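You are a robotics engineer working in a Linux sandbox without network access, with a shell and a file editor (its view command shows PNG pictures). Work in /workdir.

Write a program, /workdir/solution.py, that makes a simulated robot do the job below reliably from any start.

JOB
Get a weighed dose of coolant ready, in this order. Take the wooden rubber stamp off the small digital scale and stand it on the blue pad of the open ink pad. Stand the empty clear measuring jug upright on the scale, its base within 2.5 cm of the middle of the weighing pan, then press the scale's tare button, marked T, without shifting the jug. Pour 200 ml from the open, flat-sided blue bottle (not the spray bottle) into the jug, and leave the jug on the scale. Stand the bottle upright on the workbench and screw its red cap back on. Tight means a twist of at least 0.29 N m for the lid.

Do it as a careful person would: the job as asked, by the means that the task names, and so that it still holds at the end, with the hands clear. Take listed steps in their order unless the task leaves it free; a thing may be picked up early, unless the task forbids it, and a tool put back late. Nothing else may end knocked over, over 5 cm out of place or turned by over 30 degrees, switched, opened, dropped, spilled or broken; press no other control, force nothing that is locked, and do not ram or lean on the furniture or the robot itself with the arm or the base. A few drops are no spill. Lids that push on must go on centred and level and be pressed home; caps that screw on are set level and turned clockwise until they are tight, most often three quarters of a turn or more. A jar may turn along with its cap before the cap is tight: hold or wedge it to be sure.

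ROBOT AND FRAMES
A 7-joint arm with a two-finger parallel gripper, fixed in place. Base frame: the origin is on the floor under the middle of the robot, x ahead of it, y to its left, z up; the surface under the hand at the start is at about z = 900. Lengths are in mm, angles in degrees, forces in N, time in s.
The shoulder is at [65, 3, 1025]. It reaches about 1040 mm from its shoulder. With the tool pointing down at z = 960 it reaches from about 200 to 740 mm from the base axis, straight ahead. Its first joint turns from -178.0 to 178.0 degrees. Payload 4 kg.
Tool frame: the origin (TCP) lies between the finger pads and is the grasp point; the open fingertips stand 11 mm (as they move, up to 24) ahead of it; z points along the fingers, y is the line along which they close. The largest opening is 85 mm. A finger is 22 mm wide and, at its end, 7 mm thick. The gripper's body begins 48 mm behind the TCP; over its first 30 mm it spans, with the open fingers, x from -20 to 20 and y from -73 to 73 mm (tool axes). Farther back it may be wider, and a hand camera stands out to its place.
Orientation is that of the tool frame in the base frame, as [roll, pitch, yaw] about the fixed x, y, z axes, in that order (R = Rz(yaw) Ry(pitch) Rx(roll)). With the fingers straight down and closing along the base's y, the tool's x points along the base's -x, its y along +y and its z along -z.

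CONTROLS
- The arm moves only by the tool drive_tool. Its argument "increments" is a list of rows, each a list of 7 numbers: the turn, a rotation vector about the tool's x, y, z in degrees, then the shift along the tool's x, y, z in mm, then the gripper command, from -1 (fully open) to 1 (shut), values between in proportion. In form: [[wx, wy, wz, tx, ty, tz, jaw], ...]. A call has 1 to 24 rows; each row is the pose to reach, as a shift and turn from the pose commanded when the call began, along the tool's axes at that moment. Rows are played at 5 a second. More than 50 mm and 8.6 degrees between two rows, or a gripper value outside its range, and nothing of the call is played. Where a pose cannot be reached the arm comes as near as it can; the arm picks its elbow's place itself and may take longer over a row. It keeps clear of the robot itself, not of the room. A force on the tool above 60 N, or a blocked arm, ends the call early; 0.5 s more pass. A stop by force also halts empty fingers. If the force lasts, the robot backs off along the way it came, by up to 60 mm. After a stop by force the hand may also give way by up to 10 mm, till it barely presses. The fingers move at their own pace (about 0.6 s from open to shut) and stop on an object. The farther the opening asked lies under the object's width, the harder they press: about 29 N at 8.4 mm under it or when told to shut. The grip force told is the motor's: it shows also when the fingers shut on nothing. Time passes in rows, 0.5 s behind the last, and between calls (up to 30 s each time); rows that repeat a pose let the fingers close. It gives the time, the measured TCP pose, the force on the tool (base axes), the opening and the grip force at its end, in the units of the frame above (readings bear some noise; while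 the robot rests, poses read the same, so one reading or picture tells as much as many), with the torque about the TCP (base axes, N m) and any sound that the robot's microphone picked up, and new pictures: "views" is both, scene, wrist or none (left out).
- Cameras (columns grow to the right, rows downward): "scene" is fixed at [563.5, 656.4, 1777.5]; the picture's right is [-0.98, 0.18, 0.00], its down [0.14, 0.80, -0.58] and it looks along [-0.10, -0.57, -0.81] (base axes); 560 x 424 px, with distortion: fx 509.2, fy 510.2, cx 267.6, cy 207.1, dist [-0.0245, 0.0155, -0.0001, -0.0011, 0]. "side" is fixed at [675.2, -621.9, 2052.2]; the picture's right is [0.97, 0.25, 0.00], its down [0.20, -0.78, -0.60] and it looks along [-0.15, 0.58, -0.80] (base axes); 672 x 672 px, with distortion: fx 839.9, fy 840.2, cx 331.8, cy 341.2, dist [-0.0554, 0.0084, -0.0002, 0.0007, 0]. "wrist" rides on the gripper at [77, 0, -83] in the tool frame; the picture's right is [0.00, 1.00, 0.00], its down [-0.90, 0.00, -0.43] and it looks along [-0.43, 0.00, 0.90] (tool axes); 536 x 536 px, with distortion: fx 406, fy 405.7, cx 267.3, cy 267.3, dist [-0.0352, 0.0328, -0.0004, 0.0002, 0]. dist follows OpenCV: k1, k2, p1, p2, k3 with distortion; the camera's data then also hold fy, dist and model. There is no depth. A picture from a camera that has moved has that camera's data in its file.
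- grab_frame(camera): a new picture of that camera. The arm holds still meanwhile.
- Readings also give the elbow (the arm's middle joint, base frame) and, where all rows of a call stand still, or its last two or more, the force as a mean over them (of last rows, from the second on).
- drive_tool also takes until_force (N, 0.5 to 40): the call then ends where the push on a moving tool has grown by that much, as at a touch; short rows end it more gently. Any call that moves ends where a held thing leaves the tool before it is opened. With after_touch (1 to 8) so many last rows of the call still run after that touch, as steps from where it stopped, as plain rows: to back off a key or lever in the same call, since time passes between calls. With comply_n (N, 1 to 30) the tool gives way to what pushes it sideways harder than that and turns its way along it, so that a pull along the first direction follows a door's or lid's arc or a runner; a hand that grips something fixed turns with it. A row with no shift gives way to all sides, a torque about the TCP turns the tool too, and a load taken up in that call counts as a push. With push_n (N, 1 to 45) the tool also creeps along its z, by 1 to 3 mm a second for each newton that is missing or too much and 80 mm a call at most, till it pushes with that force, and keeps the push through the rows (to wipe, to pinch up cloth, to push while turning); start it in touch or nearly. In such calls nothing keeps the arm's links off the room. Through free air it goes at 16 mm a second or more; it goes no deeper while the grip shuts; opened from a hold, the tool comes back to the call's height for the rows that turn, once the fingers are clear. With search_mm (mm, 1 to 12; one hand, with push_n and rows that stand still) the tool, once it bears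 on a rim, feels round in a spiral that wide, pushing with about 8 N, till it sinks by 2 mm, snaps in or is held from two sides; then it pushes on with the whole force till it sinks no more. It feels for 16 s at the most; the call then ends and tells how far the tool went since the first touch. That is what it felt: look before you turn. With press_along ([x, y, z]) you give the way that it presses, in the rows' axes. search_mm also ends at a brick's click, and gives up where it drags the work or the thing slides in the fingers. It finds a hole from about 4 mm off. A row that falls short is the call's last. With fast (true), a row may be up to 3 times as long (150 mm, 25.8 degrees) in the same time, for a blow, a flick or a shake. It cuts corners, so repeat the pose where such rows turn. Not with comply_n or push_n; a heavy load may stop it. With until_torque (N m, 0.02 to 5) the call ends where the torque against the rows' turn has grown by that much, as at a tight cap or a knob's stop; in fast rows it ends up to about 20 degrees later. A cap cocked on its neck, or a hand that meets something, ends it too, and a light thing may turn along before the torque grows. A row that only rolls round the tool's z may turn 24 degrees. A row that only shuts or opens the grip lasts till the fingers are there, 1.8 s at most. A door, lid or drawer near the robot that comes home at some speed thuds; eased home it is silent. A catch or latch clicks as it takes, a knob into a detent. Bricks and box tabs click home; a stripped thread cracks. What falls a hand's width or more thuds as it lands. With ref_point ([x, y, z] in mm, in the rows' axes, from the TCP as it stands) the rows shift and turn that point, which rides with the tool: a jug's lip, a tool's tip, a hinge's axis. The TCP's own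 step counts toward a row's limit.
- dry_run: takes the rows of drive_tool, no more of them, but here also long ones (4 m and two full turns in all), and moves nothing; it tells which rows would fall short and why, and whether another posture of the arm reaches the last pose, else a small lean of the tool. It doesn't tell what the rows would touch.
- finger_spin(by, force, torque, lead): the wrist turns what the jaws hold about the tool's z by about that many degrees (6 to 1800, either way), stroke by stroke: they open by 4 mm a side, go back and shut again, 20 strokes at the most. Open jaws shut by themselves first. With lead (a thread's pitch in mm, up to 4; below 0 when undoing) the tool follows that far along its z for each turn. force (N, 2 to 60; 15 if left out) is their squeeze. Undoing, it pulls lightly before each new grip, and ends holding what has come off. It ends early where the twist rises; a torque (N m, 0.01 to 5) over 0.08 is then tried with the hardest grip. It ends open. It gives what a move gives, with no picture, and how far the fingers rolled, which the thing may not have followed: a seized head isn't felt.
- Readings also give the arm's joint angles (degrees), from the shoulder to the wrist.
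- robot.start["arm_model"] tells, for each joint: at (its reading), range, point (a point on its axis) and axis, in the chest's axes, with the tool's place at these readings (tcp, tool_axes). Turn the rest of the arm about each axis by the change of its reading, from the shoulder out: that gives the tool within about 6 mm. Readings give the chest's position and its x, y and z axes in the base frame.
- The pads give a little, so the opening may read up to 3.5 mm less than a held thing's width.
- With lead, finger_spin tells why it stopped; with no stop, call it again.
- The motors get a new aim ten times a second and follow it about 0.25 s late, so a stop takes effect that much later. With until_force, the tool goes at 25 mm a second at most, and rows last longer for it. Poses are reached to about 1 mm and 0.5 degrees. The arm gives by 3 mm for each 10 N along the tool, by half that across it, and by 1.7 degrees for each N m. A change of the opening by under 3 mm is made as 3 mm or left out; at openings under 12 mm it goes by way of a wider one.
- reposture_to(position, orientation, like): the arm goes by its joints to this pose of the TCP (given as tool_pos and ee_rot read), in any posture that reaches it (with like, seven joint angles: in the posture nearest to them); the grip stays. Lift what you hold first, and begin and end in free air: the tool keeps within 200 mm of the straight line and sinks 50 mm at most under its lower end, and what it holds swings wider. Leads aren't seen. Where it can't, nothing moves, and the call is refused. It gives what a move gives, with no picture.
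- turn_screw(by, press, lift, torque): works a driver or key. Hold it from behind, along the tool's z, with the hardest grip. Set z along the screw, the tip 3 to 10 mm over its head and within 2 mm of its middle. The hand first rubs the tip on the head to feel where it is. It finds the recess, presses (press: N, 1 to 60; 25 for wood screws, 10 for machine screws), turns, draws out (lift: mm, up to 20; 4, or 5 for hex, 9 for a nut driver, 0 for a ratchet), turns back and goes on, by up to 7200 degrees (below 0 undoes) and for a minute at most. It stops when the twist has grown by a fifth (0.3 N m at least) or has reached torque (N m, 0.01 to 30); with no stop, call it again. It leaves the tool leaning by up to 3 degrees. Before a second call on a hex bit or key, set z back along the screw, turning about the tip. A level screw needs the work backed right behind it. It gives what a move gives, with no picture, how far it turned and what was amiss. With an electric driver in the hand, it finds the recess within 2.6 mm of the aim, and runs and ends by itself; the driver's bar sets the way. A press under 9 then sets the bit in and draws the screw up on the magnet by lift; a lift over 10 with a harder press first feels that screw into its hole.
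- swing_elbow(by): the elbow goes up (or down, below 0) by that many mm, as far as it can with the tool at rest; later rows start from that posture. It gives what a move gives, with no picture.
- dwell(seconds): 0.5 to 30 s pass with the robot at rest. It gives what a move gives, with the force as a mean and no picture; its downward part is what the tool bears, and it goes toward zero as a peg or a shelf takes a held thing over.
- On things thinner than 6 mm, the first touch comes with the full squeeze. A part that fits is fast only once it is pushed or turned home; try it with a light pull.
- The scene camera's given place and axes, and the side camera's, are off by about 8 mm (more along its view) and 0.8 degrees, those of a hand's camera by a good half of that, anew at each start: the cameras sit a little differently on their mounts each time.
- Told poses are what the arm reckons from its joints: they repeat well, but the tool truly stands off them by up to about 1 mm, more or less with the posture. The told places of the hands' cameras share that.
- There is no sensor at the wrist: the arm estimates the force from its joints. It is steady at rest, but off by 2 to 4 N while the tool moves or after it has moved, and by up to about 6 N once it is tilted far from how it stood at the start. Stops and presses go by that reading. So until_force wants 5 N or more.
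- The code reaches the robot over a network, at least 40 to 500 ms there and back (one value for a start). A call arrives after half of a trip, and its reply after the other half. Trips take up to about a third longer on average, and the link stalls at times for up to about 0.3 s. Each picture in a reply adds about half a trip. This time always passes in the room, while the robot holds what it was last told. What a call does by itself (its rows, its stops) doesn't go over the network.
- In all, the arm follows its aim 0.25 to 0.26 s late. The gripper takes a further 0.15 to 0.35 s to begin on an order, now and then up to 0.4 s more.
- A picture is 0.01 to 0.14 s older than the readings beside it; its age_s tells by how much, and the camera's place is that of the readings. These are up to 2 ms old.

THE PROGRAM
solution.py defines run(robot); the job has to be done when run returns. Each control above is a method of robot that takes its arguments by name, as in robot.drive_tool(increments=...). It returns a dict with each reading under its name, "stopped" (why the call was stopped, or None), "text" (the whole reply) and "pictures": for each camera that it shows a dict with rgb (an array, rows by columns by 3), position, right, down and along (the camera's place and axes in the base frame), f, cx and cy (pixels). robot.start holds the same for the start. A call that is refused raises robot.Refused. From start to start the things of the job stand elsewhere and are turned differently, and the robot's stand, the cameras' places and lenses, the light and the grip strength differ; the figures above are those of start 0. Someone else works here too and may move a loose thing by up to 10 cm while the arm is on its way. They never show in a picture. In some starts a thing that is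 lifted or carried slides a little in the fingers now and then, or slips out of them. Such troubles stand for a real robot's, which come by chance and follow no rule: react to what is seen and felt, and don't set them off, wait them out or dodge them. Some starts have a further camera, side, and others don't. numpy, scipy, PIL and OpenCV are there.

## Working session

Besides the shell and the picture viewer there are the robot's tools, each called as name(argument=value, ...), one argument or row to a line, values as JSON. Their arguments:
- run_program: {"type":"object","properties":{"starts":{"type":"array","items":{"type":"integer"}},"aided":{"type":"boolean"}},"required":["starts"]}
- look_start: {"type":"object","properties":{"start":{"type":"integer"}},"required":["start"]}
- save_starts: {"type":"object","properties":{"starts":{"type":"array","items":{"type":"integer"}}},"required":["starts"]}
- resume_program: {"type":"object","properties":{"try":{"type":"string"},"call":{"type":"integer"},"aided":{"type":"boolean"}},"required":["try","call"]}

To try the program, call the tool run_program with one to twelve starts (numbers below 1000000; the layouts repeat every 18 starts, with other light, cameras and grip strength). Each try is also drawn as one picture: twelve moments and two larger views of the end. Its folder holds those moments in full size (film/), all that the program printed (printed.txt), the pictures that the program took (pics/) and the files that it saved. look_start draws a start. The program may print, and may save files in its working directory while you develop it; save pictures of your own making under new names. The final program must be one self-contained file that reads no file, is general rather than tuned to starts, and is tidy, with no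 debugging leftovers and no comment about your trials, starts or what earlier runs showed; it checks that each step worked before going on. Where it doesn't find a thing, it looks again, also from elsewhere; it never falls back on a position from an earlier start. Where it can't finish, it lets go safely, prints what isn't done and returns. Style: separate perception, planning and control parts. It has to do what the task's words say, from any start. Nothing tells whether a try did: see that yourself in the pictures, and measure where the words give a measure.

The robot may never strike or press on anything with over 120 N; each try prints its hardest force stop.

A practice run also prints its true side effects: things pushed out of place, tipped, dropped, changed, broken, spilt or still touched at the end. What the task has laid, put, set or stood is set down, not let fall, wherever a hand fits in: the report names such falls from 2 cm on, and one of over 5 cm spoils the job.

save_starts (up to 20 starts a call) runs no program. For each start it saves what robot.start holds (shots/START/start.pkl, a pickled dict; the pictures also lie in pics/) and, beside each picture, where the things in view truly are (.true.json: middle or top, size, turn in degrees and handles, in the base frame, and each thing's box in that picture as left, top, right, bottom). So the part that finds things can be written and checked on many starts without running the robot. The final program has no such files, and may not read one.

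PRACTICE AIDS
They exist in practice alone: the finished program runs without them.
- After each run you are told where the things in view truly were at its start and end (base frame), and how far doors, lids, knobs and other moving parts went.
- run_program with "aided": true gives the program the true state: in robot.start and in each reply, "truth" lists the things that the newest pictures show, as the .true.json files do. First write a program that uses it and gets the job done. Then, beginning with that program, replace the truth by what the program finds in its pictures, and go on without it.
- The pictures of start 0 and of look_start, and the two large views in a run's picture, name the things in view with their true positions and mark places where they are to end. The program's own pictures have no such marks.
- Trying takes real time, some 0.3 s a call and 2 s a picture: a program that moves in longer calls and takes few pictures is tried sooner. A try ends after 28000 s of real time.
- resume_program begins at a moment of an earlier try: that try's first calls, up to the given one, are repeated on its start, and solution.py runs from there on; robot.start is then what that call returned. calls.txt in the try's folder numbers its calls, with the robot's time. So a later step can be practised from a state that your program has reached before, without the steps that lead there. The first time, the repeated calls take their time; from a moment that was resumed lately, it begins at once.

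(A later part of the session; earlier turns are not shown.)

```bash
cd /workdir && ls && wc -l src/*.py dev/*.py && cat dev/build.sh
```

```text
dev
pics
runs
shots
solution.py
src
start0
tmp
   160 src/00_head.py
   458 src/10_perception.py
    64 src/15_display.py
   597 src/20_planning.py
   118 src/30_control.py
    66 src/35_doser.py
   437 src/40_job.py
    43 dev/ba.py
    48 dev/base0.py
    27 dev/cam0.py
    13 dev/crop.py
     8 dev/e1.py
    23 dev/e2.py
    28 dev/e3.py
    21 dev/e4.py
    17 dev/e5.py
    13 dev/e6.py
    19 dev/extra1.py
    82 dev/fake.py
    41 dev/kin0.py
    23 dev/logs.py
    16 dev/mont.py
    26 dev/ovl.py
     8 dev/quick.py
    21 dev/rand.py
    50 dev/rec.py
     8 dev/snaps.py
    40 dev/stub.py
     5 dev/sub.py
    13 dev/summ.py
    30 dev/tplan.py
    24 dev/truth.py
    52 dev/watch.py
    12 dev/weigh.py
    27 dev/world.py
    14 dev/x1.py
    15 dev/x2.py
    26 dev/x3.py
  2693 total
#!/bin/bash
# usage: build.sh [dev parts...]
cd /workdir; cat src/*.py > solution.py
for p in "$@"; do cat dev/$p.py >> solution.py; done
python -m py_compile solution.py && wc -l solution.py; rm -rf __pycache__
```

```bash
cd /workdir && cat src/00_head.py src/10_perception.py
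```

```text
"""Weigh out a dose of coolant: clear the scale, tare a jug on it, pour, and cap the bottle.

Lengths are in mm, angles in degrees, forces in N and time in s. A frame is a 4 x 4 matrix.
A thing's frame has its origin in the middle of its foot and its z axis along its height.

The parts of the program:
  geometry    frames and paths
  perception  finds the things in pictures and reads the scale
  planning    the arm's kinematics, clearances, grasps, routes and the pouring poses
  control     moves the arm, meters the dose and does the steps of the job
"""
import itertools
from collections import Counter, namedtuple
from functools import partial

import cv2
import numpy as np
from numpy.linalg import inv, norm
from scipy.optimize import least_squares
from scipy.spatial.transform import Rotation

# ======================================================================================
# Geometry
# ======================================================================================

UP = np.array([0.0, 0.0, 1.0])
BENCH = 900.0

PAN_HEIGHT = 18.0                           # the scale's origin lies under the middle of its pan
BUTTON = np.array([-104.0, -55.0, 21.0])    # top of the tare button, on the scale
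DISPLAY = np.array([-103.5, 1.5, 18.5])     # middle of the display, on the scale
PAD_HEIGHT = 14.0
SUPPORTS = {"scale": ((80, 80), PAN_HEIGHT), "pad": ((55, 36), PAD_HEIGHT)}     # half sizes, height
KNOB_HEIGHT, KNOB_RADIUS = 62.0, 15.7       # the stamp's round knob
JUG_HEIGHT, JUG_RADIUS = 145.0, 60.0
HANDLE_REACH = 94.0                         # the upright bar of the jug's handle, along the jug's x
NECK_HEIGHT, NECK_RADIUS = 210.0, 17.0      # the bottle's flat sides run along its x
CAP_HEIGHT = 22.0
CAP_SEAT, CAP_HOME = 207.5, 205.0           # the cap's foot: set loosely on the neck, and screwed on
TIGHT = 0.29                                # the twist of a tight cap, in N m
OPEN = 85.0                                 # the hand's widest opening


def unit(vectors):
    return vectors / np.maximum(norm(vectors, axis=-1, keepdims=True), 1e-9)


def shift(x=0.0, y=0.0, z=0.0):
    frame = np.eye(4)
    frame[:3, 3] = x, y, z
    return frame


def turn(axis, degrees):
    i, j = {"x": (1, 2), "y": (2, 0), "z": (0, 1)}[axis]
    cos, sin = np.cos(np.radians(degrees)), np.sin(np.radians(degrees))
    frame = np.eye(4)
    frame[i, i], frame[i, j], frame[j, i], frame[j, j] = cos, -sin, sin, cos
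    return frame


def nudge(values):
    """The frame for a shift (three values) and a rotation vector (three more)."""
    frame = shift(*values[:3])
    frame[:3, :3] = cv2.Rodrigues(np.radians(np.asarray(values[3:], float)))[0]
    return frame


def standing(position, yaw):
    return shift(*position) @ turn("z", yaw)


def hand(yaw, lean=0.0):
    """Fingers down with the camera on the side of `yaw`; `lean` swings the fingers that way."""
    return turn("z", yaw) @ turn("y", -lean) @ turn("x", 180)


def apply(frames, points):
    """Points (n, 3) or one point, carried by one frame or by a stack of frames."""
    points = np.asarray(points, float)
    origin = frames[..., :3, 3] if points.ndim == 1 else frames[..., None, :3, 3]
    return points @ np.swapaxes(frames[..., :3, :3], -1, -2) + origin


def bearing(vector):
    return np.degrees(np.arctan2(vector[1], vector[0]))


def yaw_of(frame):
    return bearing(frame[:, 0])


def tilt_of(frame):
    return np.degrees(np.arccos(np.clip(frame[2, 2], -1, 1)))


def is_toppled(frame):
    return bool(tilt_of(frame) > 45)


def wrap(degrees, period=360.0):
    return (degrees + period / 2) % period - period / 2


def apart(a, b):
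    """The distance and the angle between two frames."""
    cos = (np.trace(a[:3, :3].T @ b[:3, :3]) - 1) / 2
    return norm(a[:3, 3] - b[:3, 3]), np.degrees(np.arccos(np.clip(cos, -1, 1)))


def blend(a, b, shares):
    """The frames that lie these shares of the straight way from a to b."""
    shares = np.asarray(shares, float)[:, None]
    twist = Rotation.from_matrix(a[:3, :3].T @ b[:3, :3]).as_rotvec()
    frames = np.tile(np.eye(4), (len(shares), 1, 1))
    frames[:, :3, :3] = a[:3, :3] @ Rotation.from_rotvec(shares * twist).as_matrix()
    frames[:, :3, 3] = a[:3, 3] + shares * (b[:3, 3] - a[:3, 3])
    return frames


def fill_path(keys, mm=25.0, degrees=7.0, eased=False):
    """The frames from key to key in steps of about this size, the first key included."""
    path = [keys[0][None]]
    for a, b in zip(keys, keys[1:]):
        distance, angle = apart(a, b)
        steps = max(distance / mm, angle / degrees)
        count = max(1, int(np.ceil(max(steps, 2 * np.sqrt(steps)) if eased else steps)))
        shares = np.arange(1, count + 1) / count
        path.append(blend(a, b, shares ** 2 * (3 - 2 * shares) if eased else shares))
    return np.concatenate(path)


def slab(length, width, corner, z, at=(0.0, 0.0), count=28):
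    """Points round a level rectangle with rounded corners."""
    angles = (np.arange(count) + 0.5) * 2 * np.pi / count
    way = np.column_stack([np.cos(angles), np.sin(angles)])
    flat = np.sign(way) * (np.array([length, width]) / 2 - corner) + corner * way + at
    return np.column_stack([flat, np.full(count, float(z))])


def ring(radius, z, at=(0.0, 0.0), count=28):
    return slab(2 * radius, 2 * radius, radius, z, at, count)


WRIST_CAMERA = shift(77, 0, -83) @ turn("y", -25.46) @ turn("z", 90)     # in the tool's frame


def fingertip_reach(opening):
    return np.interp(opening, [0, 40, 60, OPEN], [24, 22, 18, 11])


def finger_parts(opening):
    """Convex parts, in the tool's frame, that enclose the fingers with a little to spare."""
    pad, tip = opening / 2, fingertip_reach(opening)
    sections = [(13, pad - 2.5, pad + 9, tip + 2), (14, pad - 2.5, pad + 15, tip - 38),
                (21, pad - 5, pad + 27, tip - 50), (22, pad / 2 - 4, pad / 2 + 52, -66)]
    corners = [np.array([(x * half, y, z) for x in (1, -1) for y in (inner, outer)]) for half, inner, outer, z in sections]
    return [np.vstack(pair) * [1, side, 1] for pair in zip(corners, corners[1:]) for side in (1, -1)]


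# ======================================================================================
# Perception
# ======================================================================================

# The tones of a picture are its lightness, warmth and greenness, as logarithms and with the
# bench's wood at zero. A cue weighs them so that a thing stands out from what lies round it.
# LINE is the cue for edges that may show light or dark, as those of clear things do.
GREY, DARK, BLUE, BROWN, RED, LINE = (0, -8, 0), (-3, 0, 0), (0, -3, 0), (0, 6, 0), (0, 0, -6), ()

# How a thing looks. `body` lists convex parts, whose joint outline shows by `cue`, and `marks`
# lists further outlines (cue, points). The points `probes` have tones between the two `tones`.
# After a turn by `period` the thing looks the same.
Looks = namedtuple("Looks", "cue body marks probes tones period")
Fit = namedtuple("Fit", "score frame good")


def loft(*sections):
    return [np.vstack(pair) for pair in zip(sections, sections[1:])]


def ball(radius, z):
    return np.vstack([ring(radius * np.cos(angle), z + radius * np.sin(angle)) for angle in np.linspace(-1.4, 1.4, 11)])


BLUISH, REDDISH = ((-4, -4, -0.6), (0.5, -0.62, 0.12)), ((-4, 0.15, -2), (0.4, 3, -0.22))
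WOODEN = ((-0.6, -0.14, -0.08), (0.5, 0.2, 0.08))
JUG_RIM = loft(ring(58.5, JUG_HEIGHT), ring(7, 144, (-64.5, 0)))
JUG_HANDLE = [*loft(slab(40, 23, 2, 131, (77, 0)), slab(33, 21, 2, 138, (74.5, 0))),
              *loft(slab(10, 20, 3, 31, (93, 0)), slab(10, 22, 3, 124, (95, 0)))]
LOOKS = {
    "scale": Looks(GREY, loft(*(slab(218, 167, 18, z, (-16.5, 0)) for z in (10, PAN_HEIGHT))),
                   [(DARK, ring(9.25, 20, BUTTON[:2])), (LINE, slab(25, 61, 0.5, DISPLAY[2], DISPLAY[:2]))],
                   ring(62, PAN_HEIGHT), ((-1, -0.6, -0.15), (1.2, -0.14, 0.05)), 360),
    "stamp": Looks(BROWN, [*loft(slab(60, 28.5, 2, 3.5), slab(60, 28.5, 2, 18)),
                           *loft(ring(9, 18), ring(6.5, 37), ball(KNOB_RADIUS, KNOB_HEIGHT))],
                   [], ring(9, KNOB_HEIGHT), ((-1.8, 0.14, -0.2), (0.6, 1.2, 0.08)), 180),
    "pad": Looks(DARK, loft(*(slab(110, 144, 3, z, (0, 36)) for z in (0, 11))), [(BLUE, slab(96, 58, 1, PAD_HEIGHT))],
                 slab(80, 46, 20, PAD_HEIGHT), BLUISH, 360),
    "jug": Looks(LINE, loft(ring(50, 0), ring(58.5, JUG_HEIGHT)),
                 [(LINE, part) for part in (ring(48.3, 4), *JUG_RIM, *JUG_HANDLE)],
                 ring(35, 70), ((-0.9, -0.45, -0.1), (0.8, 0.05, 0.08)), 360),
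    "bottle": Looks(BLUE, loft(slab(116, 57, 20, 6), slab(116, 57, 20, 140), slab(108, 52, 20, 157),
                               slab(80, 47, 20, 171), slab(62, 43, 20, 187), ring(17.5, 198), ring(17, 209.5)),
                    [(LINE, ring(17, 209.5))], slab(70, 24, 12, 168), BLUISH, 180),
    "cap": Looks(RED, [np.vstack([ring(20, 0), ring(20, 19), ring(18.3, 21.5)])], [], ring(9, 20), REDDISH, 0),
    "spray": Looks(BLUE, loft(slab(80, 52, 24, 5), slab(80, 52, 24, 85), ring(14, 170)), [],
                   ring(10, 140), BLUISH, 180),
    "folder": Looks(RED, [apply(shift(z=46) @ turn("x", 90), np.vstack([ring(12, -51), ring(12, 51)]))], [],
                    ring(7, 50), REDDISH, 180),
}
OTHER_ATTITUDES = {     # how else than standing on the bench a thing may come to rest
    "stamp": [shift(z=KNOB_RADIUS) @ fall @ shift(z=-KNOB_HEIGHT) for fall in (turn("x", 89), turn("y", 108))],
    "cap": [shift(z=CAP_HOME)],
}
FINGERTIP = Looks(DARK, [np.vstack([slab(width, 7, 0.5, z) for width, z in ((22, -12), (21.5, -3), (17.5, -0.4))])],
                  [], ring(1, -5), None, 0)


class View:
    """A picture, with the frame of the camera that took it."""

    def __init__(self, picture):
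        self.frame = shift(*picture["position"])
        axes = np.column_stack([picture["right"], picture["down"], picture["along"]])
        self.frame[:3, :3] = Rotation.from_matrix(axes).as_matrix()
        self.told = self.frame
        self.focus = np.array([picture["f"], picture.get("fy", picture["f"])])
        self.centre = np.array([picture["cx"], picture["cy"]])
        self.bulge = picture.get("dist", (0, 0))[:2]
        red, green, blue = cv2.split(np.log(picture["rgb"] + np.float32(6)))
        self.tones = cv2.merge([green, red - blue, green - (red + blue) / 2])
        self.clear = np.ones_like(green)        # 0 where the hand or its load is in the way

    def _swell(self, flat):
        square = np.minimum(flat[..., :1] ** 2 + flat[..., 1:] ** 2, 1)
        return 1 + square * (self.bulge[0] + square * self.bulge[1])

    def project(self, points):
        local = apply(inv(self.frame), points)
        flat = local[..., :2] / np.maximum(local[..., 2:], 10)
        return self.centre + self.focus * flat * self._swell(flat)

    def rays(self, pixels):
        """The directions, in the camera's axes, in which these pixels look."""
        flat = (pixels - self.centre) / self.focus
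        return np.pad(flat / self._swell(flat / self._swell(flat)), ((0, 0), (0, 1)), constant_values=1)

    def mm_per_pixel(self, point):
        return norm(point - self.frame[:3, 3]) / self.focus[0]

    def covers(self, frame):
        return sample(self.clear, self.project([frame[:3, 3]]))[0] > 0.5

    def shows(self, tones):
        """1 where the picture is clear and has tones between these two."""
        low, high = np.float32(tones)
        return self.clear * (cv2.inRange(cv2.blur(self.tones, (3, 3)), low, high) > 0)

    def paint(self, mask, part, value):
        cv2.fillConvexPoly(mask, cv2.convexHull(self.project(part).round().astype(np.int32)), value)

    def hide(self, part):
        self.paint(self.clear, part, 0)

    def outline(self, part):
        """Points along the outline of a convex part, and its outward normals in the picture."""
        corners = part[cv2.convexHull(np.float32(self.project(part)), returnPoints=False)[:, 0]]
        corners = np.vstack([corners, corners[:1]])
        run = np.append(0, np.cumsum(norm(np.diff(corners, axis=0), axis=1)))
        stops = np.linspace(0, run[-1], int(3.5 * np.sqrt(run[-1])), endpoint=False)
        points, ahead = (np.column_stack([np.interp(stops + lead, run, column) for column in corners.T])
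                         for lead in (0, 0.5))
        return points, unit(self.project(ahead) - self.project(points))[:, ::-1] * [1, -1]

    def edges(self, looks, frame):
        """The edges (cue, points, normals) that a thing at this frame would show."""
        parts = [apply(frame, part) for part in looks.body]
        points, normals = (np.vstack(pieces) for pieces in zip(*map(self.outline, parts)))
        if len(parts) > 1:
            cover = np.zeros_like(self.clear)
            for part in parts:
                self.paint(cover, part, 1)
            outer = sample(cover, self.project(points) + 2.5 * normals) < 0.5
            points, normals = points[outer], normals[outer]
        return [(looks.cue, points, normals)] + [(cue, *self.outline(apply(frame, mark))) for cue, mark in looks.marks]


def sample(image, pixels):
    """The values of an image at these pixels; 0 outside it."""
    grid = np.float32(pixels).reshape(len(pixels), -1, 2)
    return cv2.remap(image, grid, None, cv2.INTER_LINEAR).reshape(pixels.shape[:-1] + image.shape[2:])


def level_grid(middle, reach, step):
    """A square of level points about a point."""
    steps = np.arange(-round(reach / step), round(reach / step) + 1) * step
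    return np.stack(np.meshgrid(steps, steps, [0], indexing="ij"), -1)[:, :, 0] + middle


class Matcher:
    """Fits the edges of one thing to some views."""

    COARSE = 8.0

    def __init__(self, looks, views):
        self.looks, self.views = looks, views
        self.radius = norm(np.vstack(looks.body + [mark for _, mark in looks.marks])[:, :2], axis=1).max()
        self._fields = {}

    def _field(self, view, cue, blur):
        """At each pixel, the drop in a cue, or for LINE the doubled direction across any line."""
        if (view, cue, blur) not in self._fields:
            image = cv2.transform(view.tones, np.float32([cue or (1, 0.5, 0)]))
            image = cv2.GaussianBlur(image, (0, 0), blur if cue else 1)
            x, y = (cv2.Sobel(image, -1, *order, scale=0.125) for order in ((1, 0), (0, 1)))
            if cue:
                field = cv2.merge([x, y]) * np.float32(-2.5 * np.hypot(blur, 1.3))
            else:
                strength = cv2.GaussianBlur(x * x + y * y, (0, 0), 1.5) + 0.012 ** 2
                field = cv2.GaussianBlur(cv2.merge([x * x - y * y, 2 * x * y]) / strength[..., None], (0, 0), blur)
            self._fields[view, cue, blur] = field
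        return self._fields[view, cue, blur]

    def _views_of(self, frame):
        middle = apply(frame, self.looks.probes.mean(0))
        return [view for view in self.views if np.abs(view.project(middle) - view.centre).max()
< truncated lines 327-339 >
...         seen = sample(view.clear, pixels)
                total += (seen * (answer / (1 + np.abs(answer)) if cue else answer)).sum(1)
                count += (0.92 * seen + 0.08).sum(1)
        return total, count

    def scores(self, frame, moves, step):
        """How well the edges fit, up to 1."""
        return np.divide(*self._evidence(frame, moves, step))

    def tone_share(self, points, unseen=0):
        """For each set of probe points, the share that has the thing's tones; `unseen` if hidden."""
        hits, seen = 3.0 * unseen, np.full(len(points), 3.0)
        for view in self.views:
            pixels = view.project(points)
            hits, seen = hits + sample(view.shows(self.looks.tones), pixels).sum(1), seen + sample(view.clear, pixels).sum(1)
        return hits / seen

    def refine(self, frame, steps=(4, 2, 1, 0.4), plane=None):
        """The best fit near a frame, and its score. It moves in the x-y plane of `plane`."""
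        for step in steps:
            pivot = shift(*frame[:3, 3]) if plane is None else plane
            turns = range(-2, 3) if self.looks.period else [0]
            moves = pivot @ np.array([shift(x * step, y * step) @ turn("z", angle * step * 70 / self.radius)
                                      for x in range(-2, 3) for y in range(-2, 3) for angle in turns]) @ inv(pivot)
            scores = self.scores(frame, moves, step)
            frame = moves[scores.argmax()] @ frame
        return frame, scores.max()

    def _best_turn(self, frame, period):
        turned = [shift(*frame[:3, 3]) @ turn("z", angle) @ shift(*-frame[:3, 3]) @ frame
                  for angle in range(0, period or 1, 6)]
        total, count = np.hstack([self._evidence(candidate, np.eye(4)[None], 3) for candidate in turned])
        total[0] += 5       # in doubt, leave it as it is
        return turned[np.argmax(total - 0.15 * count)]

    def search(self, spots, attitude):
        """The best fits, with their scores, of a thing in this attitude at any of the spots."""
        period = 360 if is_toppled(attitude) else self.looks.period
        yaws = range(0, period, 15) if period and self.looks.cue else [0]
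        tiles = np.unique(spots // 200, axis=0, return_inverse=True)[1].ravel()
        scores = np.zeros((len(spots), len(yaws)))
        for tile, (column, yaw) in itertools.product(set(tiles), enumerate(yaws)):
            middle = spots[tiles == tile].mean(0)
            moves = np.array([shift(*spot - middle) for spot in spots[tiles == tile]])
            scores[tiles == tile, column] = self.scores(standing(middle, yaw) @ attitude, moves, self.COARSE)
        fits = []
        while len(fits) < 6 and scores.max(initial=0) > 0:
            row, column = np.unravel_index(scores.argmax(), scores.shape)
            scores[norm(spots - spots[row], axis=1) < 20] = 0
            rough, _ = self.refine(standing(spots[row], yaws[column]) @ attitude, (6, 3, 1.5))
            fits.append(self.refine(self._best_turn(rough, period)))
        return sorted(fits, key=lambda fit: -fit[1])


def wood_tones(views):
    """The tones of the bench: the warmer half of all that is light and neither red nor green."""
    tones = np.vstack([view.tones[::4, ::4].reshape(-1, 3) for view in views])
    tones = tones[(tones[:, 0] > 4.3) & (np.abs(tones[:, 1] - 0.2) < 0.5) & (np.abs(tones[:, 2] - 0.03) < 0.12)]
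    warmth = np.uint8(250 * (tones[:, 1] + 0.3))
    return np.median(tones[warmth > cv2.threshold(warmth, 0, 1, cv2.THRESH_OTSU)[0]], 0)


def match_grain(views, reach=25):
    """Pairs of pixels, in two views each, that show the same mark in the bench's wood."""
    woods = [view.shows(WOODEN) for view in views]

    def patch(i, spot, half):
        pixels = views[i].project(level_grid(spot, half, 1))
        light = sample(views[i].tones, pixels)[..., 0]
        return cv2.GaussianBlur(light, (0, 0), 1.2) - cv2.GaussianBlur(light, (0, 0), 5)

    for i, view in enumerate(views):
        inner = cv2.erode(woods[i], np.ones((27, 27)), borderValue=0).astype(np.uint8)
        light = cv2.GaussianBlur(view.tones[..., 0], (0, 0), 1.5)
        corners = cv2.goodFeaturesToTrack(light, 60, 0.02, 14, mask=inner, blockSize=9)
        for pixel in [] if corners is None else corners:
            spot = on_bench(view.frame, view.rays(pixel))[0]
            for j in range(len(views)):
                if j != i and sample(woods[j], views[j].project(spot + ring(18, 0))).mean() > 0.95:
                    likeness = cv2.matchTemplate(patch(j, spot, 16 + reach), patch(i, spot, 16), cv2.TM_CCOEFF_NORMED)
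                    _, best, _, (y, x) = cv2.minMaxLoc(cv2.resize(likeness, None, None, 5, 5, cv2.INTER_CUBIC))
                    if best > 0.8:
                        offset = (np.array([x, y]) - 2) / 5 - reach
                        yield i, pixel, j, views[j].project([spot + np.append(offset, 0)])


def on_bench(frames, rays):
    """Where rays, given in their cameras' axes, meet the bench."""
    ways = (frames[..., :3, :3] @ rays[..., None])[..., 0]
    return frames[..., :3, 3] + ways * ((BENCH - frames[..., 2, 3]) / ways[..., 2])[..., None]


class BenchMap:
    """Where some views show the bench's top."""

    STEP = 10.0

    def __init__(self, views):
        self.grid = level_grid((300, 0, BENCH), 1000, self.STEP)
        wooden, seen = np.sum([[sample(image, view.project(self.grid)) for image in (view.shows(WOODEN), view.clear)]
                               for view in views], 0)
        self.wood = cv2.morphologyEx(np.uint8(wooden > 0.5), cv2.MORPH_CLOSE, np.ones((4, 4)))
        _, labels, stats, _ = cv2.connectedComponentsWithStats(self.wood)
        agreed = (labels == 1 + stats[1:, cv2.CC_STAT_AREA].argmax()) & (wooden > 0.6 * seen)
        broad = cv2.morphologyEx(np.uint8(agreed), cv2.MORPH_OPEN, np.ones((6, 6)))
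        self.edge = cv2.convexHull(np.float32(self.grid[broad > 0, :2]))

    def depth(self, spots):
        """How far each spot lies within the bench's edge."""
        return np.array([cv2.pointPolygonTest(self.edge, spot[:2], True) for spot in spots])

    def bare(self, spots, radius, known):
        """Which spots have only wood within the radius, but for what stood at the known points."""
        wood = self.wood | np.any([norm(self.grid - point, axis=-1) < 105 for point in known], 0)
        free = self.STEP * cv2.distanceTransform(wood, cv2.DIST_L2, 5)
        cells = np.clip(((spots - self.grid[0, 0])[:, :2] / self.STEP).round(), 0, len(self.grid) - 1).astype(int)
        return np.minimum(free[cells[:, 0], cells[:, 1]], self.depth(spots)) > radius


def ground(places, spots):
    """The spots, set onto the bench or onto the pan or pad that lies there."""
    spots = np.array(spots, float)
    spots[:, 2] = BENCH
    for name, (half, height) in SUPPORTS.items():
        if name in places:
            spots[(np.abs(apply(inv(places[name]), spots)[:, :2]) < half).all(1), 2] = BENCH + height
    return spots


class Eyes:
    """Finds the things in the pictures of the hand's camera."""

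    LEAST_SCORE = {"scale": 0.38, "stamp": 0.38, "pad": 0.38, "jug": 0.33, "bottle": 0.38, "cap": 0.38,
                   "spray": 0.3, "folder": 0.38}

    def __init__(self):
        self.wood = None
        self.mount = np.eye(4)      # the hand's camera, in the frame in which it is said to be
        self.overviews, self.bench = [], None
        self.leeway = 0             # with more of it, a search takes poorer fits

    def hand_view(self, picture, gap, load=()):
        """`load` holds convex parts, in the tool's frame, round a thing in the hand."""
        view = View(picture)
        view.frame = view.told @ self.mount
        view.tones -= self.wood
        for part in [*finger_parts(gap), *load]:
            view.hide(apply(view.told @ inv(WRIST_CAMERA), part))
        return view

    def take_in(self, pictures):
        """Keep these pictures as the overviews, and learn the wood's tones from them."""
        self.wood = wood_tones([View(picture) for picture in pictures])
        self.overviews = [self.hand_view(picture, OPEN) for picture in pictures]
        self.bench = BenchMap(self.overviews)

    def calibrate(self, pictures):
        """Find how the camera really sits on the hand, from pictures taken with the hand open.

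        Marks in the wood must come out at the same place from all sides, and the fingertips where
        they are.
        """
        self.take_in(pictures)
        views = self.overviews
        pairs = [(i, views[i].rays(a)[0], j, views[j].rays(b)[0]) for i, a, j, b in match_grain(views)]
        if len(pairs) < 30:
            return False
        first, first_rays, second, second_rays = map(np.array, zip(*pairs))
        blurred = View({**pictures[0], "rgb": np.mean([picture["rgb"] for picture in pictures], 0, np.float32)})

        def tamed(misses):
            return misses / (1 + (misses / 0.8) ** 2) ** 0.25

        def grain_misses(offset):
            frames = np.array([view.told for view in views]) @ nudge(offset)
            gaps = on_bench(frames[first], first_rays) - on_bench(frames[second], second_rays)
            return np.append(tamed(gaps[:, :2]), offset / [4, 4, 7, 0.3, 0.3, 0.3])

        def all_misses(offset):
            blurred.frame = WRIST_CAMERA @ nudge(offset)
            return np.append(grain_misses(offset), np.tile(tamed(0.25 * (blurred.project(tips) - tip_pixels)), 30))

        rough = least_squares(grain_misses, np.zeros(6)).x
        blurred.frame = WRIST_CAMERA @ nudge(rough)
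        tips = np.array([(0, side * (OPEN / 2 + 3.5), fingertip_reach(OPEN)) for side in (1, -1)])
        fits = [Matcher(FINGERTIP, [blurred]).refine(shift(*tip), (1, 0.5, 0.2, 0.1)) for tip in tips]
        tip_pixels = blurred.project([frame[:3, 3] for frame, _ in fits])
        self.mount = nudge(least_squares(all_misses, rough).x)
        self.take_in(pictures)
        return True

    def _accepts(self, name, matcher, frame, score):
        tones = matcher.tone_share(apply(frame, matcher.looks.probes)[None], unseen=1)[0]
        return score > self.LEAST_SCORE[name] and tones > 0.35

    def fit(self, name, views, guess):
        """The frame of a thing that stands about at the guess, or None."""
        matcher = Matcher(LOOKS[name], views)
        frame, score = matcher.refine(guess)
        return frame if self._accepts(name, matcher, frame, score) else None

    def _search(self, name, views, places, middle, reach, attitude):
        """The best fits within reach of a point, and whether each is good enough.

        The thing must be over the bench, and not where `places` has another one.
        """
        others = {other: frame for other, frame in places.items() if other != name}
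        matcher = Matcher(LOOKS[name], views)
        spots = ground(others, level_grid(middle, reach, matcher.COARSE).reshape(-1, 3))
        probes = apply(attitude, LOOKS[name].probes)
        probes = ring(norm(probes[:, :2], axis=1).mean(), probes[:, 2].mean(), count=8)
        shares = np.concatenate([matcher.tone_share(chunk[:, None] + probes) for chunk in np.array_split(spots, 3)])
        spots = spots[shares > 0.3]
        shares = shares[shares > 0.3] * (self.bench.depth(spots) > -30)
        for other in () if name in SUPPORTS else others.keys() - SUPPORTS:
            shares[norm(spots + attitude[:3, 3] - others[other][:3, 3], axis=1) < 38] = 0
        fits = matcher.search(spots[shares > 0.75 * shares.max(initial=0)], attitude)
        margin = 0.03 * max(3 - self.leeway, 0)
        return [Fit(score, frame, self._accepts(name, matcher, frame, score - margin)) for frame, score in fits]

    def _candidates(self, name, views, places, middle=(300, 0, BENCH), reach=850):
        attitudes = [np.eye(4)] + (OTHER_ATTITUDES.get(name, []) if name in places else [])
        fits = [fit for attitude in attitudes for fit in self._search(name, views, places, middle, reach, attitude)]
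        return sorted(fits, key=lambda fit: -fit.score)

    def find(self, name, views, places, *region):
        """The frame of a thing anywhere on the bench, or within a region (middle, reach), or None."""
        return next((fit.frame for fit in self._candidates(name, views, places, *region) if fit.good), None)

    def hunches(self, name, views, places):
        """The frames, best first, at which a closer look might find a thing."""
        frames = []
        for fit in self._candidates(name, views, places):
            if all(apart(fit.frame, frame)[0] > 120 for frame in frames):
                frames.append(fit.frame)
        return frames

    def find_all(self):
        """The frames of the things that the overviews show."""
        places = {}
        for name in ("scale", "pad", "stamp", "bottle", "cap", "jug", "folder"):
            found = self.find(name, self.overviews, places)
            if found is not None:
                places[name] = found
        if "folder" in places and inv(places["folder"])[0, 3] > 0:
            places["folder"] = places["folder"] @ turn("z", 180)
        spray = self.find("spray", self.overviews, places, places["pad"][:3, 3], 330) if "pad" in places else None
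        if spray is not None and min(apart(spray, frame)[0] for frame in places.values()) > 85:
            places["spray"] = spray
        return places

    def held_cap(self, picture, gap, grip):
        """The frame of the cap in the fingers, which may have slid from this grip."""
        view = self.hand_view(picture, gap)
        guess = view.told @ inv(WRIST_CAMERA) @ inv(grip)
        frame, score = Matcher(LOOKS["cap"], [view]).refine(guess, (3, 2, 1, 0.5, 0.25), guess @ turn("x", 90))
        return frame if score > 0.3 else guess

    def holds_bottle(self, picture, gap, grip):
        """Whether the bottle's shoulder shows where this grip would have it."""
        view = self.hand_view(picture, gap)
        shoulder = apply(view.told @ inv(WRIST_CAMERA) @ inv(grip), ring(14, 186))
        return Matcher(LOOKS["bottle"], [view]).tone_share(shoulder[None])[0] > 0.25

    def has_moved(self, name, view, places):
        """Whether a view shows a thing away from its place."""
        found = self.find(name, [view], places, places[name][:3, 3], 115)
        return found is not None and apart(found, places[name])[0] > 12

    @staticmethod
    def jug_has_moved(picture, places):
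        """Whether a fixed camera shows the jug away from its place on the scale."""
        view = View(picture)
        view.tones -= wood_tones([view])
        scale, score = Matcher(LOOKS["scale"], [view]).refine(places["scale"], (12, 6, 3, 1.5))
        place = scale @ inv(places["scale"]) @ places["jug"]
        spots = level_grid(place[:3, 3], 110, Matcher.COARSE).reshape(-1, 3)
        fits = Matcher(LOOKS["jug"], [view]).search(spots, turn("z", yaw_of(place)))
        return any(min(score, jug_score) > 0.44 and apart(jug, place)[0] > 16 for jug, jug_score in fits[:1])
```

```bash
cd /workdir && sed -n 160,185p src/10_perception.py; cat src/15_display.py; cat src/30_control.py src/35_doser.py
```

```text
                field = cv2.GaussianBlur(cv2.merge([x * x - y * y, 2 * x * y]) / strength[..., None], (0, 0), blur)
            self._fields[view, cue, blur] = field
        return self._fields[view, cue, blur]

    def _views_of(self, frame):
        middle = apply(frame, self.looks.probes.mean(0))
        return [view for view in self.views if np.abs(view.project(middle) - view.centre).max()
                < view.centre[0] + self.radius / view.mm_per_pixel(middle)]

    def _evidence(self, frame, moves, step):
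        """After each of some small moves of a frame: how many edge points fit, and of how many."""
        total, count = np.zeros(len(moves)), np.full(len(moves), 1.0)
        for view in self._views_of(frame):
            blur = 2.0 ** np.clip(np.round(np.log2(0.5 * step / view.mm_per_pixel(frame[:3, 3]))), 0, 3)
            for cue, points, normals in view.edges(self.looks, frame):
                pixels = view.project(apply(moves, points))
                x, y = normals.T
                facing = normals if cue else np.column_stack([x * x - y * y, 2 * x * y])
                answer = np.einsum("mni,ni->mn", sample(self._field(view, cue, blur), pixels), facing)
                seen = sample(view.clear, pixels)
                total += (seen * (answer / (1 + np.abs(answer)) if cue else answer)).sum(1)
                count += (0.92 * seen + 0.08).sum(1)
        return total, count

    def scores(self, frame, moves, step):
        """How well the edges fit, up to 1."""

def bow(x, y, half_width, half_height, first=0, last=360):
    angles = np.radians(np.linspace(first, last, 24))
    return list(zip(x + half_width * np.cos(angles), y + half_height * np.sin(angles)))


class Display:
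    """Reads the grams off the scale."""

    PIXELS_PER_MM = 3.0
    PITCH = 11.39
    SIZES = {1: 1.06, 2: 1.06, 3: 0.98}     # mm for each unit of the strokes, by the number of digits
    STROKES = {
        "0": [bow(5.7, 8.2, 3.45, 5, 0, 180) + bow(5.7, 5.9, 3.45, 5, 180, 360) + [(9.15, 8.2)]],
        "1": [[(2.4, 11.2), (6.2, 13.1), (6.2, 1)], [(2.4, 1), (9.7, 1)]],
        "2": [bow(5.7, 10.1, 3.4, 3, 170, -35) + [(2.8, 3.2), (1.9, 1.1), (9.6, 1.1)]],
        "3": [bow(5.6, 10.3, 3.3, 2.9, 165, -100), bow(5.6, 4.1, 3.6, 3.1, 100, -165)],
        "4": [[(8.05, 1), (8.05, 13.1), (7.2, 13.1), (1.4, 4), (10.3, 3.9)]],
        "5": [[(9, 13.05), (2.7, 13.05), (2.3, 7.2)] + bow(5.7, 4.6, 3.7, 3.6, 130, -155)],
        "6": [bow(5.9, 4.6, 3.35, 3.7), bow(6, 6.9, 3.85, 6.3, 45, 215)],
        "7": [[(1.9, 12.9), (9.4, 12.9), (6.6, 8.2), (5.1, 4.6), (4.5, 1)]],
        "8": [bow(5.7, 10.4, 3.2, 2.9), bow(5.7, 4.1, 3.55, 3.3)],
        "9": [bow(5.5, 9.5, 3.35, 3.7), bow(5.4, 7.2, 3.85, 6.3, 225, 395)],
        "g": [bow(5.8, 5.5, 3.6, 4.4), [(9.8, 9.8)] + bow(6.1, 0, 3.7, 3.4, 0, -145)],
    }

    @classmethod
    def _glyph(cls, sign, blur):
        """The picture of a sign, at the size at which the display is sampled."""
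        fine = 3 * cls.PIXELS_PER_MM
        lines = [np.int32(fine * (np.array(stroke) - [-0.3, 15.2]) * [1, -1]) for stroke in cls.STROKES[sign]]
        image = cv2.polylines(np.zeros((round(20 * fine), round(12 * fine)), np.uint8), lines, False, 1)
        image = cv2.dilate(image, cv2.getStructuringElement(cv2.MORPH_ELLIPSE, (round(2.8 * fine), round(2.1 * fine))))
        return cv2.GaussianBlur(np.float32(image), (0, 0), max(blur, 0.4) * fine)[1::3, 1::3]

    @classmethod
    def _likeness(cls, ink, blur):
        """How like each sign the picture is at each place, whatever the slope of the glare."""
        glyphs = [cls._glyph(sign, blur) for sign in cls.STROKES]
        slopes = [(ramp - ramp.mean()) / norm(ramp - ramp.mean()) for ramp in np.indices(glyphs[0].shape, np.float32)]
        glyphs = [glyph - sum(slope * (slope * glyph).sum() for slope in slopes) for glyph in glyphs]
        answers = np.array([cv2.matchTemplate(ink, pattern, cv2.TM_CCOEFF_NORMED) for pattern in slopes + glyphs])
        return answers[2:] / np.sqrt(np.maximum(1 - (answers[:2] ** 2).sum(0), 0.1))

    @classmethod
    def _best_text(cls, view, scale, reach, count):
        """The likeliest number of so many digits, and the likeness of each sign of its text."""
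        down, right = (np.arange(-half - reach, half + reach, cls.SIZES[count] / cls.PIXELS_PER_MM) for half in (13, 28))
        spots = DISPLAY - np.stack(np.meshgrid(down, right, [0], indexing="ij"), -1)[:, :, 0]
        light = np.exp(sample(view.tones, view.project(apply(scale, spots)))[..., 0])
        likeness = cls._likeness(light.mean() - light, 0.62 * view.mm_per_pixel(apply(scale, DISPLAY)))
        starts = [round(cls.PIXELS_PER_MM * cls.PITCH * place) for place in [*range(count), count + 0.5]]
        cells = [likeness[:, :, start:start + likeness.shape[2] - starts[-1]] for start in starts]
        best = np.array([cell[:10].max(0) for cell in cells[:-1]] + [cells[-1][10]])
        row, column = np.unravel_index(best.sum(0).argmax(), best.shape[1:])
        return int("".join(str(cell[:10, row, column].argmax()) for cell in cells[:-1])), best[:, row, column]

    @classmethod
    def read(cls, view, scale, reach=10):
        """The grams shown within `reach` of where the display should be, or None."""
        grams, likeness = max((cls._best_text(view, scale, reach, count) for count in cls.SIZES),
                              key=lambda text: (text[1] - 0.6).sum())
        return grams if likeness.min() > 0.75 else None

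# ======================================================================================
# Control
# ======================================================================================

class Setback(Exception):
    """Something went wrong that a new attempt at the step may mend."""


def need(value, trouble):
    if value is None or value is False or value is np.False_:
        raise Setback(trouble)
    return value


class Arm:
    """The robot's controls in terms of frames, with the latest readings."""

    MOST_ROWS = 24

    def __init__(self, robot, kinematics):
        self.robot, self.kinematics = robot, kinematics
        self.jaw = -1.0
        self.lost_hold = False      # whether a thing has left the fingers since they last moved
        self._note(robot.start)

    def _note(self, reply):
        self.tool = shift(*reply["tool_pos"])
        self.tool[:3, :3] = Rotation.from_euler("xyz", reply["ee_rot"], degrees=True).as_matrix()
        self.joints = np.array(reply["joint angles"], float)
        self.gap, self.squeeze = reply["finger_gap"], reply["finger_force"]
        self.clock, self.stopped = reply["clock"], reply.get("stopped") or ""
        self.lost_hold |= "left the tool" in self.stopped
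        self.pictures = dict(reply.get("pictures") or {})

    def picture(self, camera):
        """A picture that was taken since the last move."""
        if camera not in self.pictures:
            self.pictures.update(self.robot.grab_frame(camera=camera)["pictures"])
        return self.pictures[camera]

    def wait(self, seconds):
        self._note(self.robot.dwell(seconds=seconds))

    def drive(self, path, **options):
        """Play the frames of a path as the rows of one call."""
        steps = inv(self.tool) @ np.array(path)
        turns = Rotation.from_matrix(steps[:, :3, :3]).as_rotvec(degrees=True)
        self._play(np.column_stack([turns, steps[:, :3, 3]]), **options)

    def _play(self, rows, **options):
        increments = [[*map(float, row), self.jaw] for row in rows]
        self._note(self.robot.drive_tool(increments=increments, **options))

    def move(self, *keys, pace=1.0):
        """Go through these frames along straight lines, easing in and out of each."""
        keys = list(keys)
        while keys:
            rows = []
            while keys:
                here = rows[-1] if rows else self.tool
                leg = fill_path([here, keys[0]], 31 * pace, 5.4 * pace, eased=True)[1:]
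                if len(leg) > self.MOST_ROWS:
                    keys.insert(0, blend(here, keys[0], [0.5])[0])
                elif len(rows) + len(leg) > self.MOST_ROWS:
                    break
                else:
                    rows.extend(leg)
                    keys.pop(0)
            self.drive(rows)
            distance, angle = apart(self.tool, rows[-1])
            need(not self.stopped, f"the arm was stopped ({self.stopped})")
            need(distance < 10 and angle < 4, "the arm fell short of its way")

    def rise_to(self, z):
        self.move(at_height(self.tool, z))

    def glide(self, keys):
        """Go slowly through frames that lie close together, without a stop at each."""
        path = fill_path([self.tool, *keys], 16, 3.2)[1:]
        for rows in np.array_split(path, np.ceil(len(path) / self.MOST_ROWS)):
            self.drive(rows)
            need(not self.stopped, f"the arm was stopped ({self.stopped})")

    def feel(self, key, force, mm=5.0):
        """Go straight toward a frame, and tell whether the hand touched something first."""
        distance, _ = apart(self.tool, key)
        self.drive(fill_path([self.tool, key], max(mm, distance / 23.5), 5)[1:], until_force=force)
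        return bool(self.stopped)

    def roll(self, degrees, step, **options):
        """Turn about the tool's own axis; clockwise from above for a hand that points down."""
        angles = np.linspace(0, degrees, 1 + int(np.clip(np.ceil(abs(degrees) / step), 1, self.MOST_ROWS)))[1:]
        self._play([[0, 0, angle, 0, 0, 0] for angle in angles], **options)

    def hold_still(self, rows, **options):
        self._play(np.zeros((rows, 6)), **options)

    def grip(self, opening):
        jaw = float(1 - 2 * opening / OPEN)
        if jaw != self.jaw:
            self.jaw = jaw
            self.hold_still(2)
            self.lost_hold = False

    def repose(self, joints):
        """Go to a posture along a straight line in the joints."""
        count = max(1, int(np.ceil(np.abs(joints - self.joints)[:6].max() / 60)))
        for posture in np.linspace(self.joints, joints, count + 1)[1:]:
            tool = self.kinematics.forward(posture)[0]
            angles = Rotation.from_matrix(tool[:3, :3]).as_euler("xyz", degrees=True)
            try:
                self._note(self.robot.reposture_to(position=tool[:3, 3].tolist(), orientation=angles.tolist(),
                                                   like=posture.tolist()))
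            except self.robot.Refused:
                self.move(*self.kinematics.forward(np.linspace(self.joints, posture, 5)[1:])[0])
            need(not self.stopped, f"the arm was stopped ({self.stopped})")
            need(np.abs(self.joints - posture)[3:].max() < 60, "the arm took another posture than planned")



class Doser:
    """Tips the held bottle until the scale shows the dose. A ml of the coolant weighs a gram."""

    DOSE, SHORTFALL = 200, 5
    GRAMS_PER_DEGREE = 60.0     # well over what a further degree lets out, so that steps stay short
    FORESIGHT = 4.0             # for how long a stream is counted on to go on by itself
    AFTERFLOW = 0.6             # for how long the reading goes on rising, once the bottle is told back
    SETTLING = 0.025            # the share by which the scale overstates liquid that still moves

    def __init__(self, arm, arc, last_tilt, watch_bottle, weigh, grams):
        self.arm, self.arc, self.last_tilt = arm, arc, last_tilt
        self.watch_bottle, self.weigh = watch_bottle, weigh
        self.tilt = SAFE_TILT
        self.grams = grams

    def swing_to(self, tilt):
        frames = self.arc.frames(self.tilt, tilt)[1:]
        self.tilt = max(self.tilt, tilt)
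        self.arm.glide(frames @ BODY_GRIP)
        self.tilt = tilt

    def _tip(self, step):
        """Tip by a small step or, if it is very small, keep still; then read the scale."""
        if abs(step) < 0.12:
            self.arm.hold_still(1, views="wrist")
        else:
            self.tilt = min(self.tilt + step, self.last_tilt)
            path = fill_path([self.arm.tool, self.arc.frame(self.tilt) @ BODY_GRIP], 30, 5.5)
            self.arm.drive(path[1:], views="wrist")
        need(not self.arm.stopped, f"the arm was stopped ({self.arm.stopped})")
        self.watch_bottle()
        self.grams = need(self.weigh(range(self.grams - 10, self.grams + 100)), "the scale cannot be read")

    def _goal(self):
        """The reading to aim at, if all that is in the jug now has settled."""
        return self.DOSE + self.SETTLING * (self.DOSE - self.grams)

    def _stream(self):
        """Keep up a stream that thins toward the end."""
        rate, stalls, goal = 0.0, 0, self._goal()
        while self.grams + self.AFTERFLOW * rate < goal - 2:
            grams, clock = self.grams, self.arm.clock
            step = (goal - grams - self.FORESIGHT * rate) / self.GRAMS_PER_DEGREE
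            if step < -0.5:
                self._tip(3 * step)
            else:
                self._tip(np.clip(step, 0, 0.7) if rate > 2 else np.clip(step, 0.18, 1.5))
            rate = max(self.grams - grams, 0) / (self.arm.clock - clock)
            if self.grams < grams - 1:
                goal = self._goal()
            stalls += self.tilt >= self.last_tilt and not rate
            need(stalls < 5, "no more comes out of the bottle")

    def pour(self):
        """Pour, let the reading settle, and top up if need be."""
        for _ in range(4):
            self._tip(0)
            self._stream()
            for step in (-5, -5, 0, 0):
                self._tip(step)
            if self.grams >= self.DOSE - self.SHORTFALL:
                return self.grams
            self._tip(9)
        raise Setback("the dose is still short")
```

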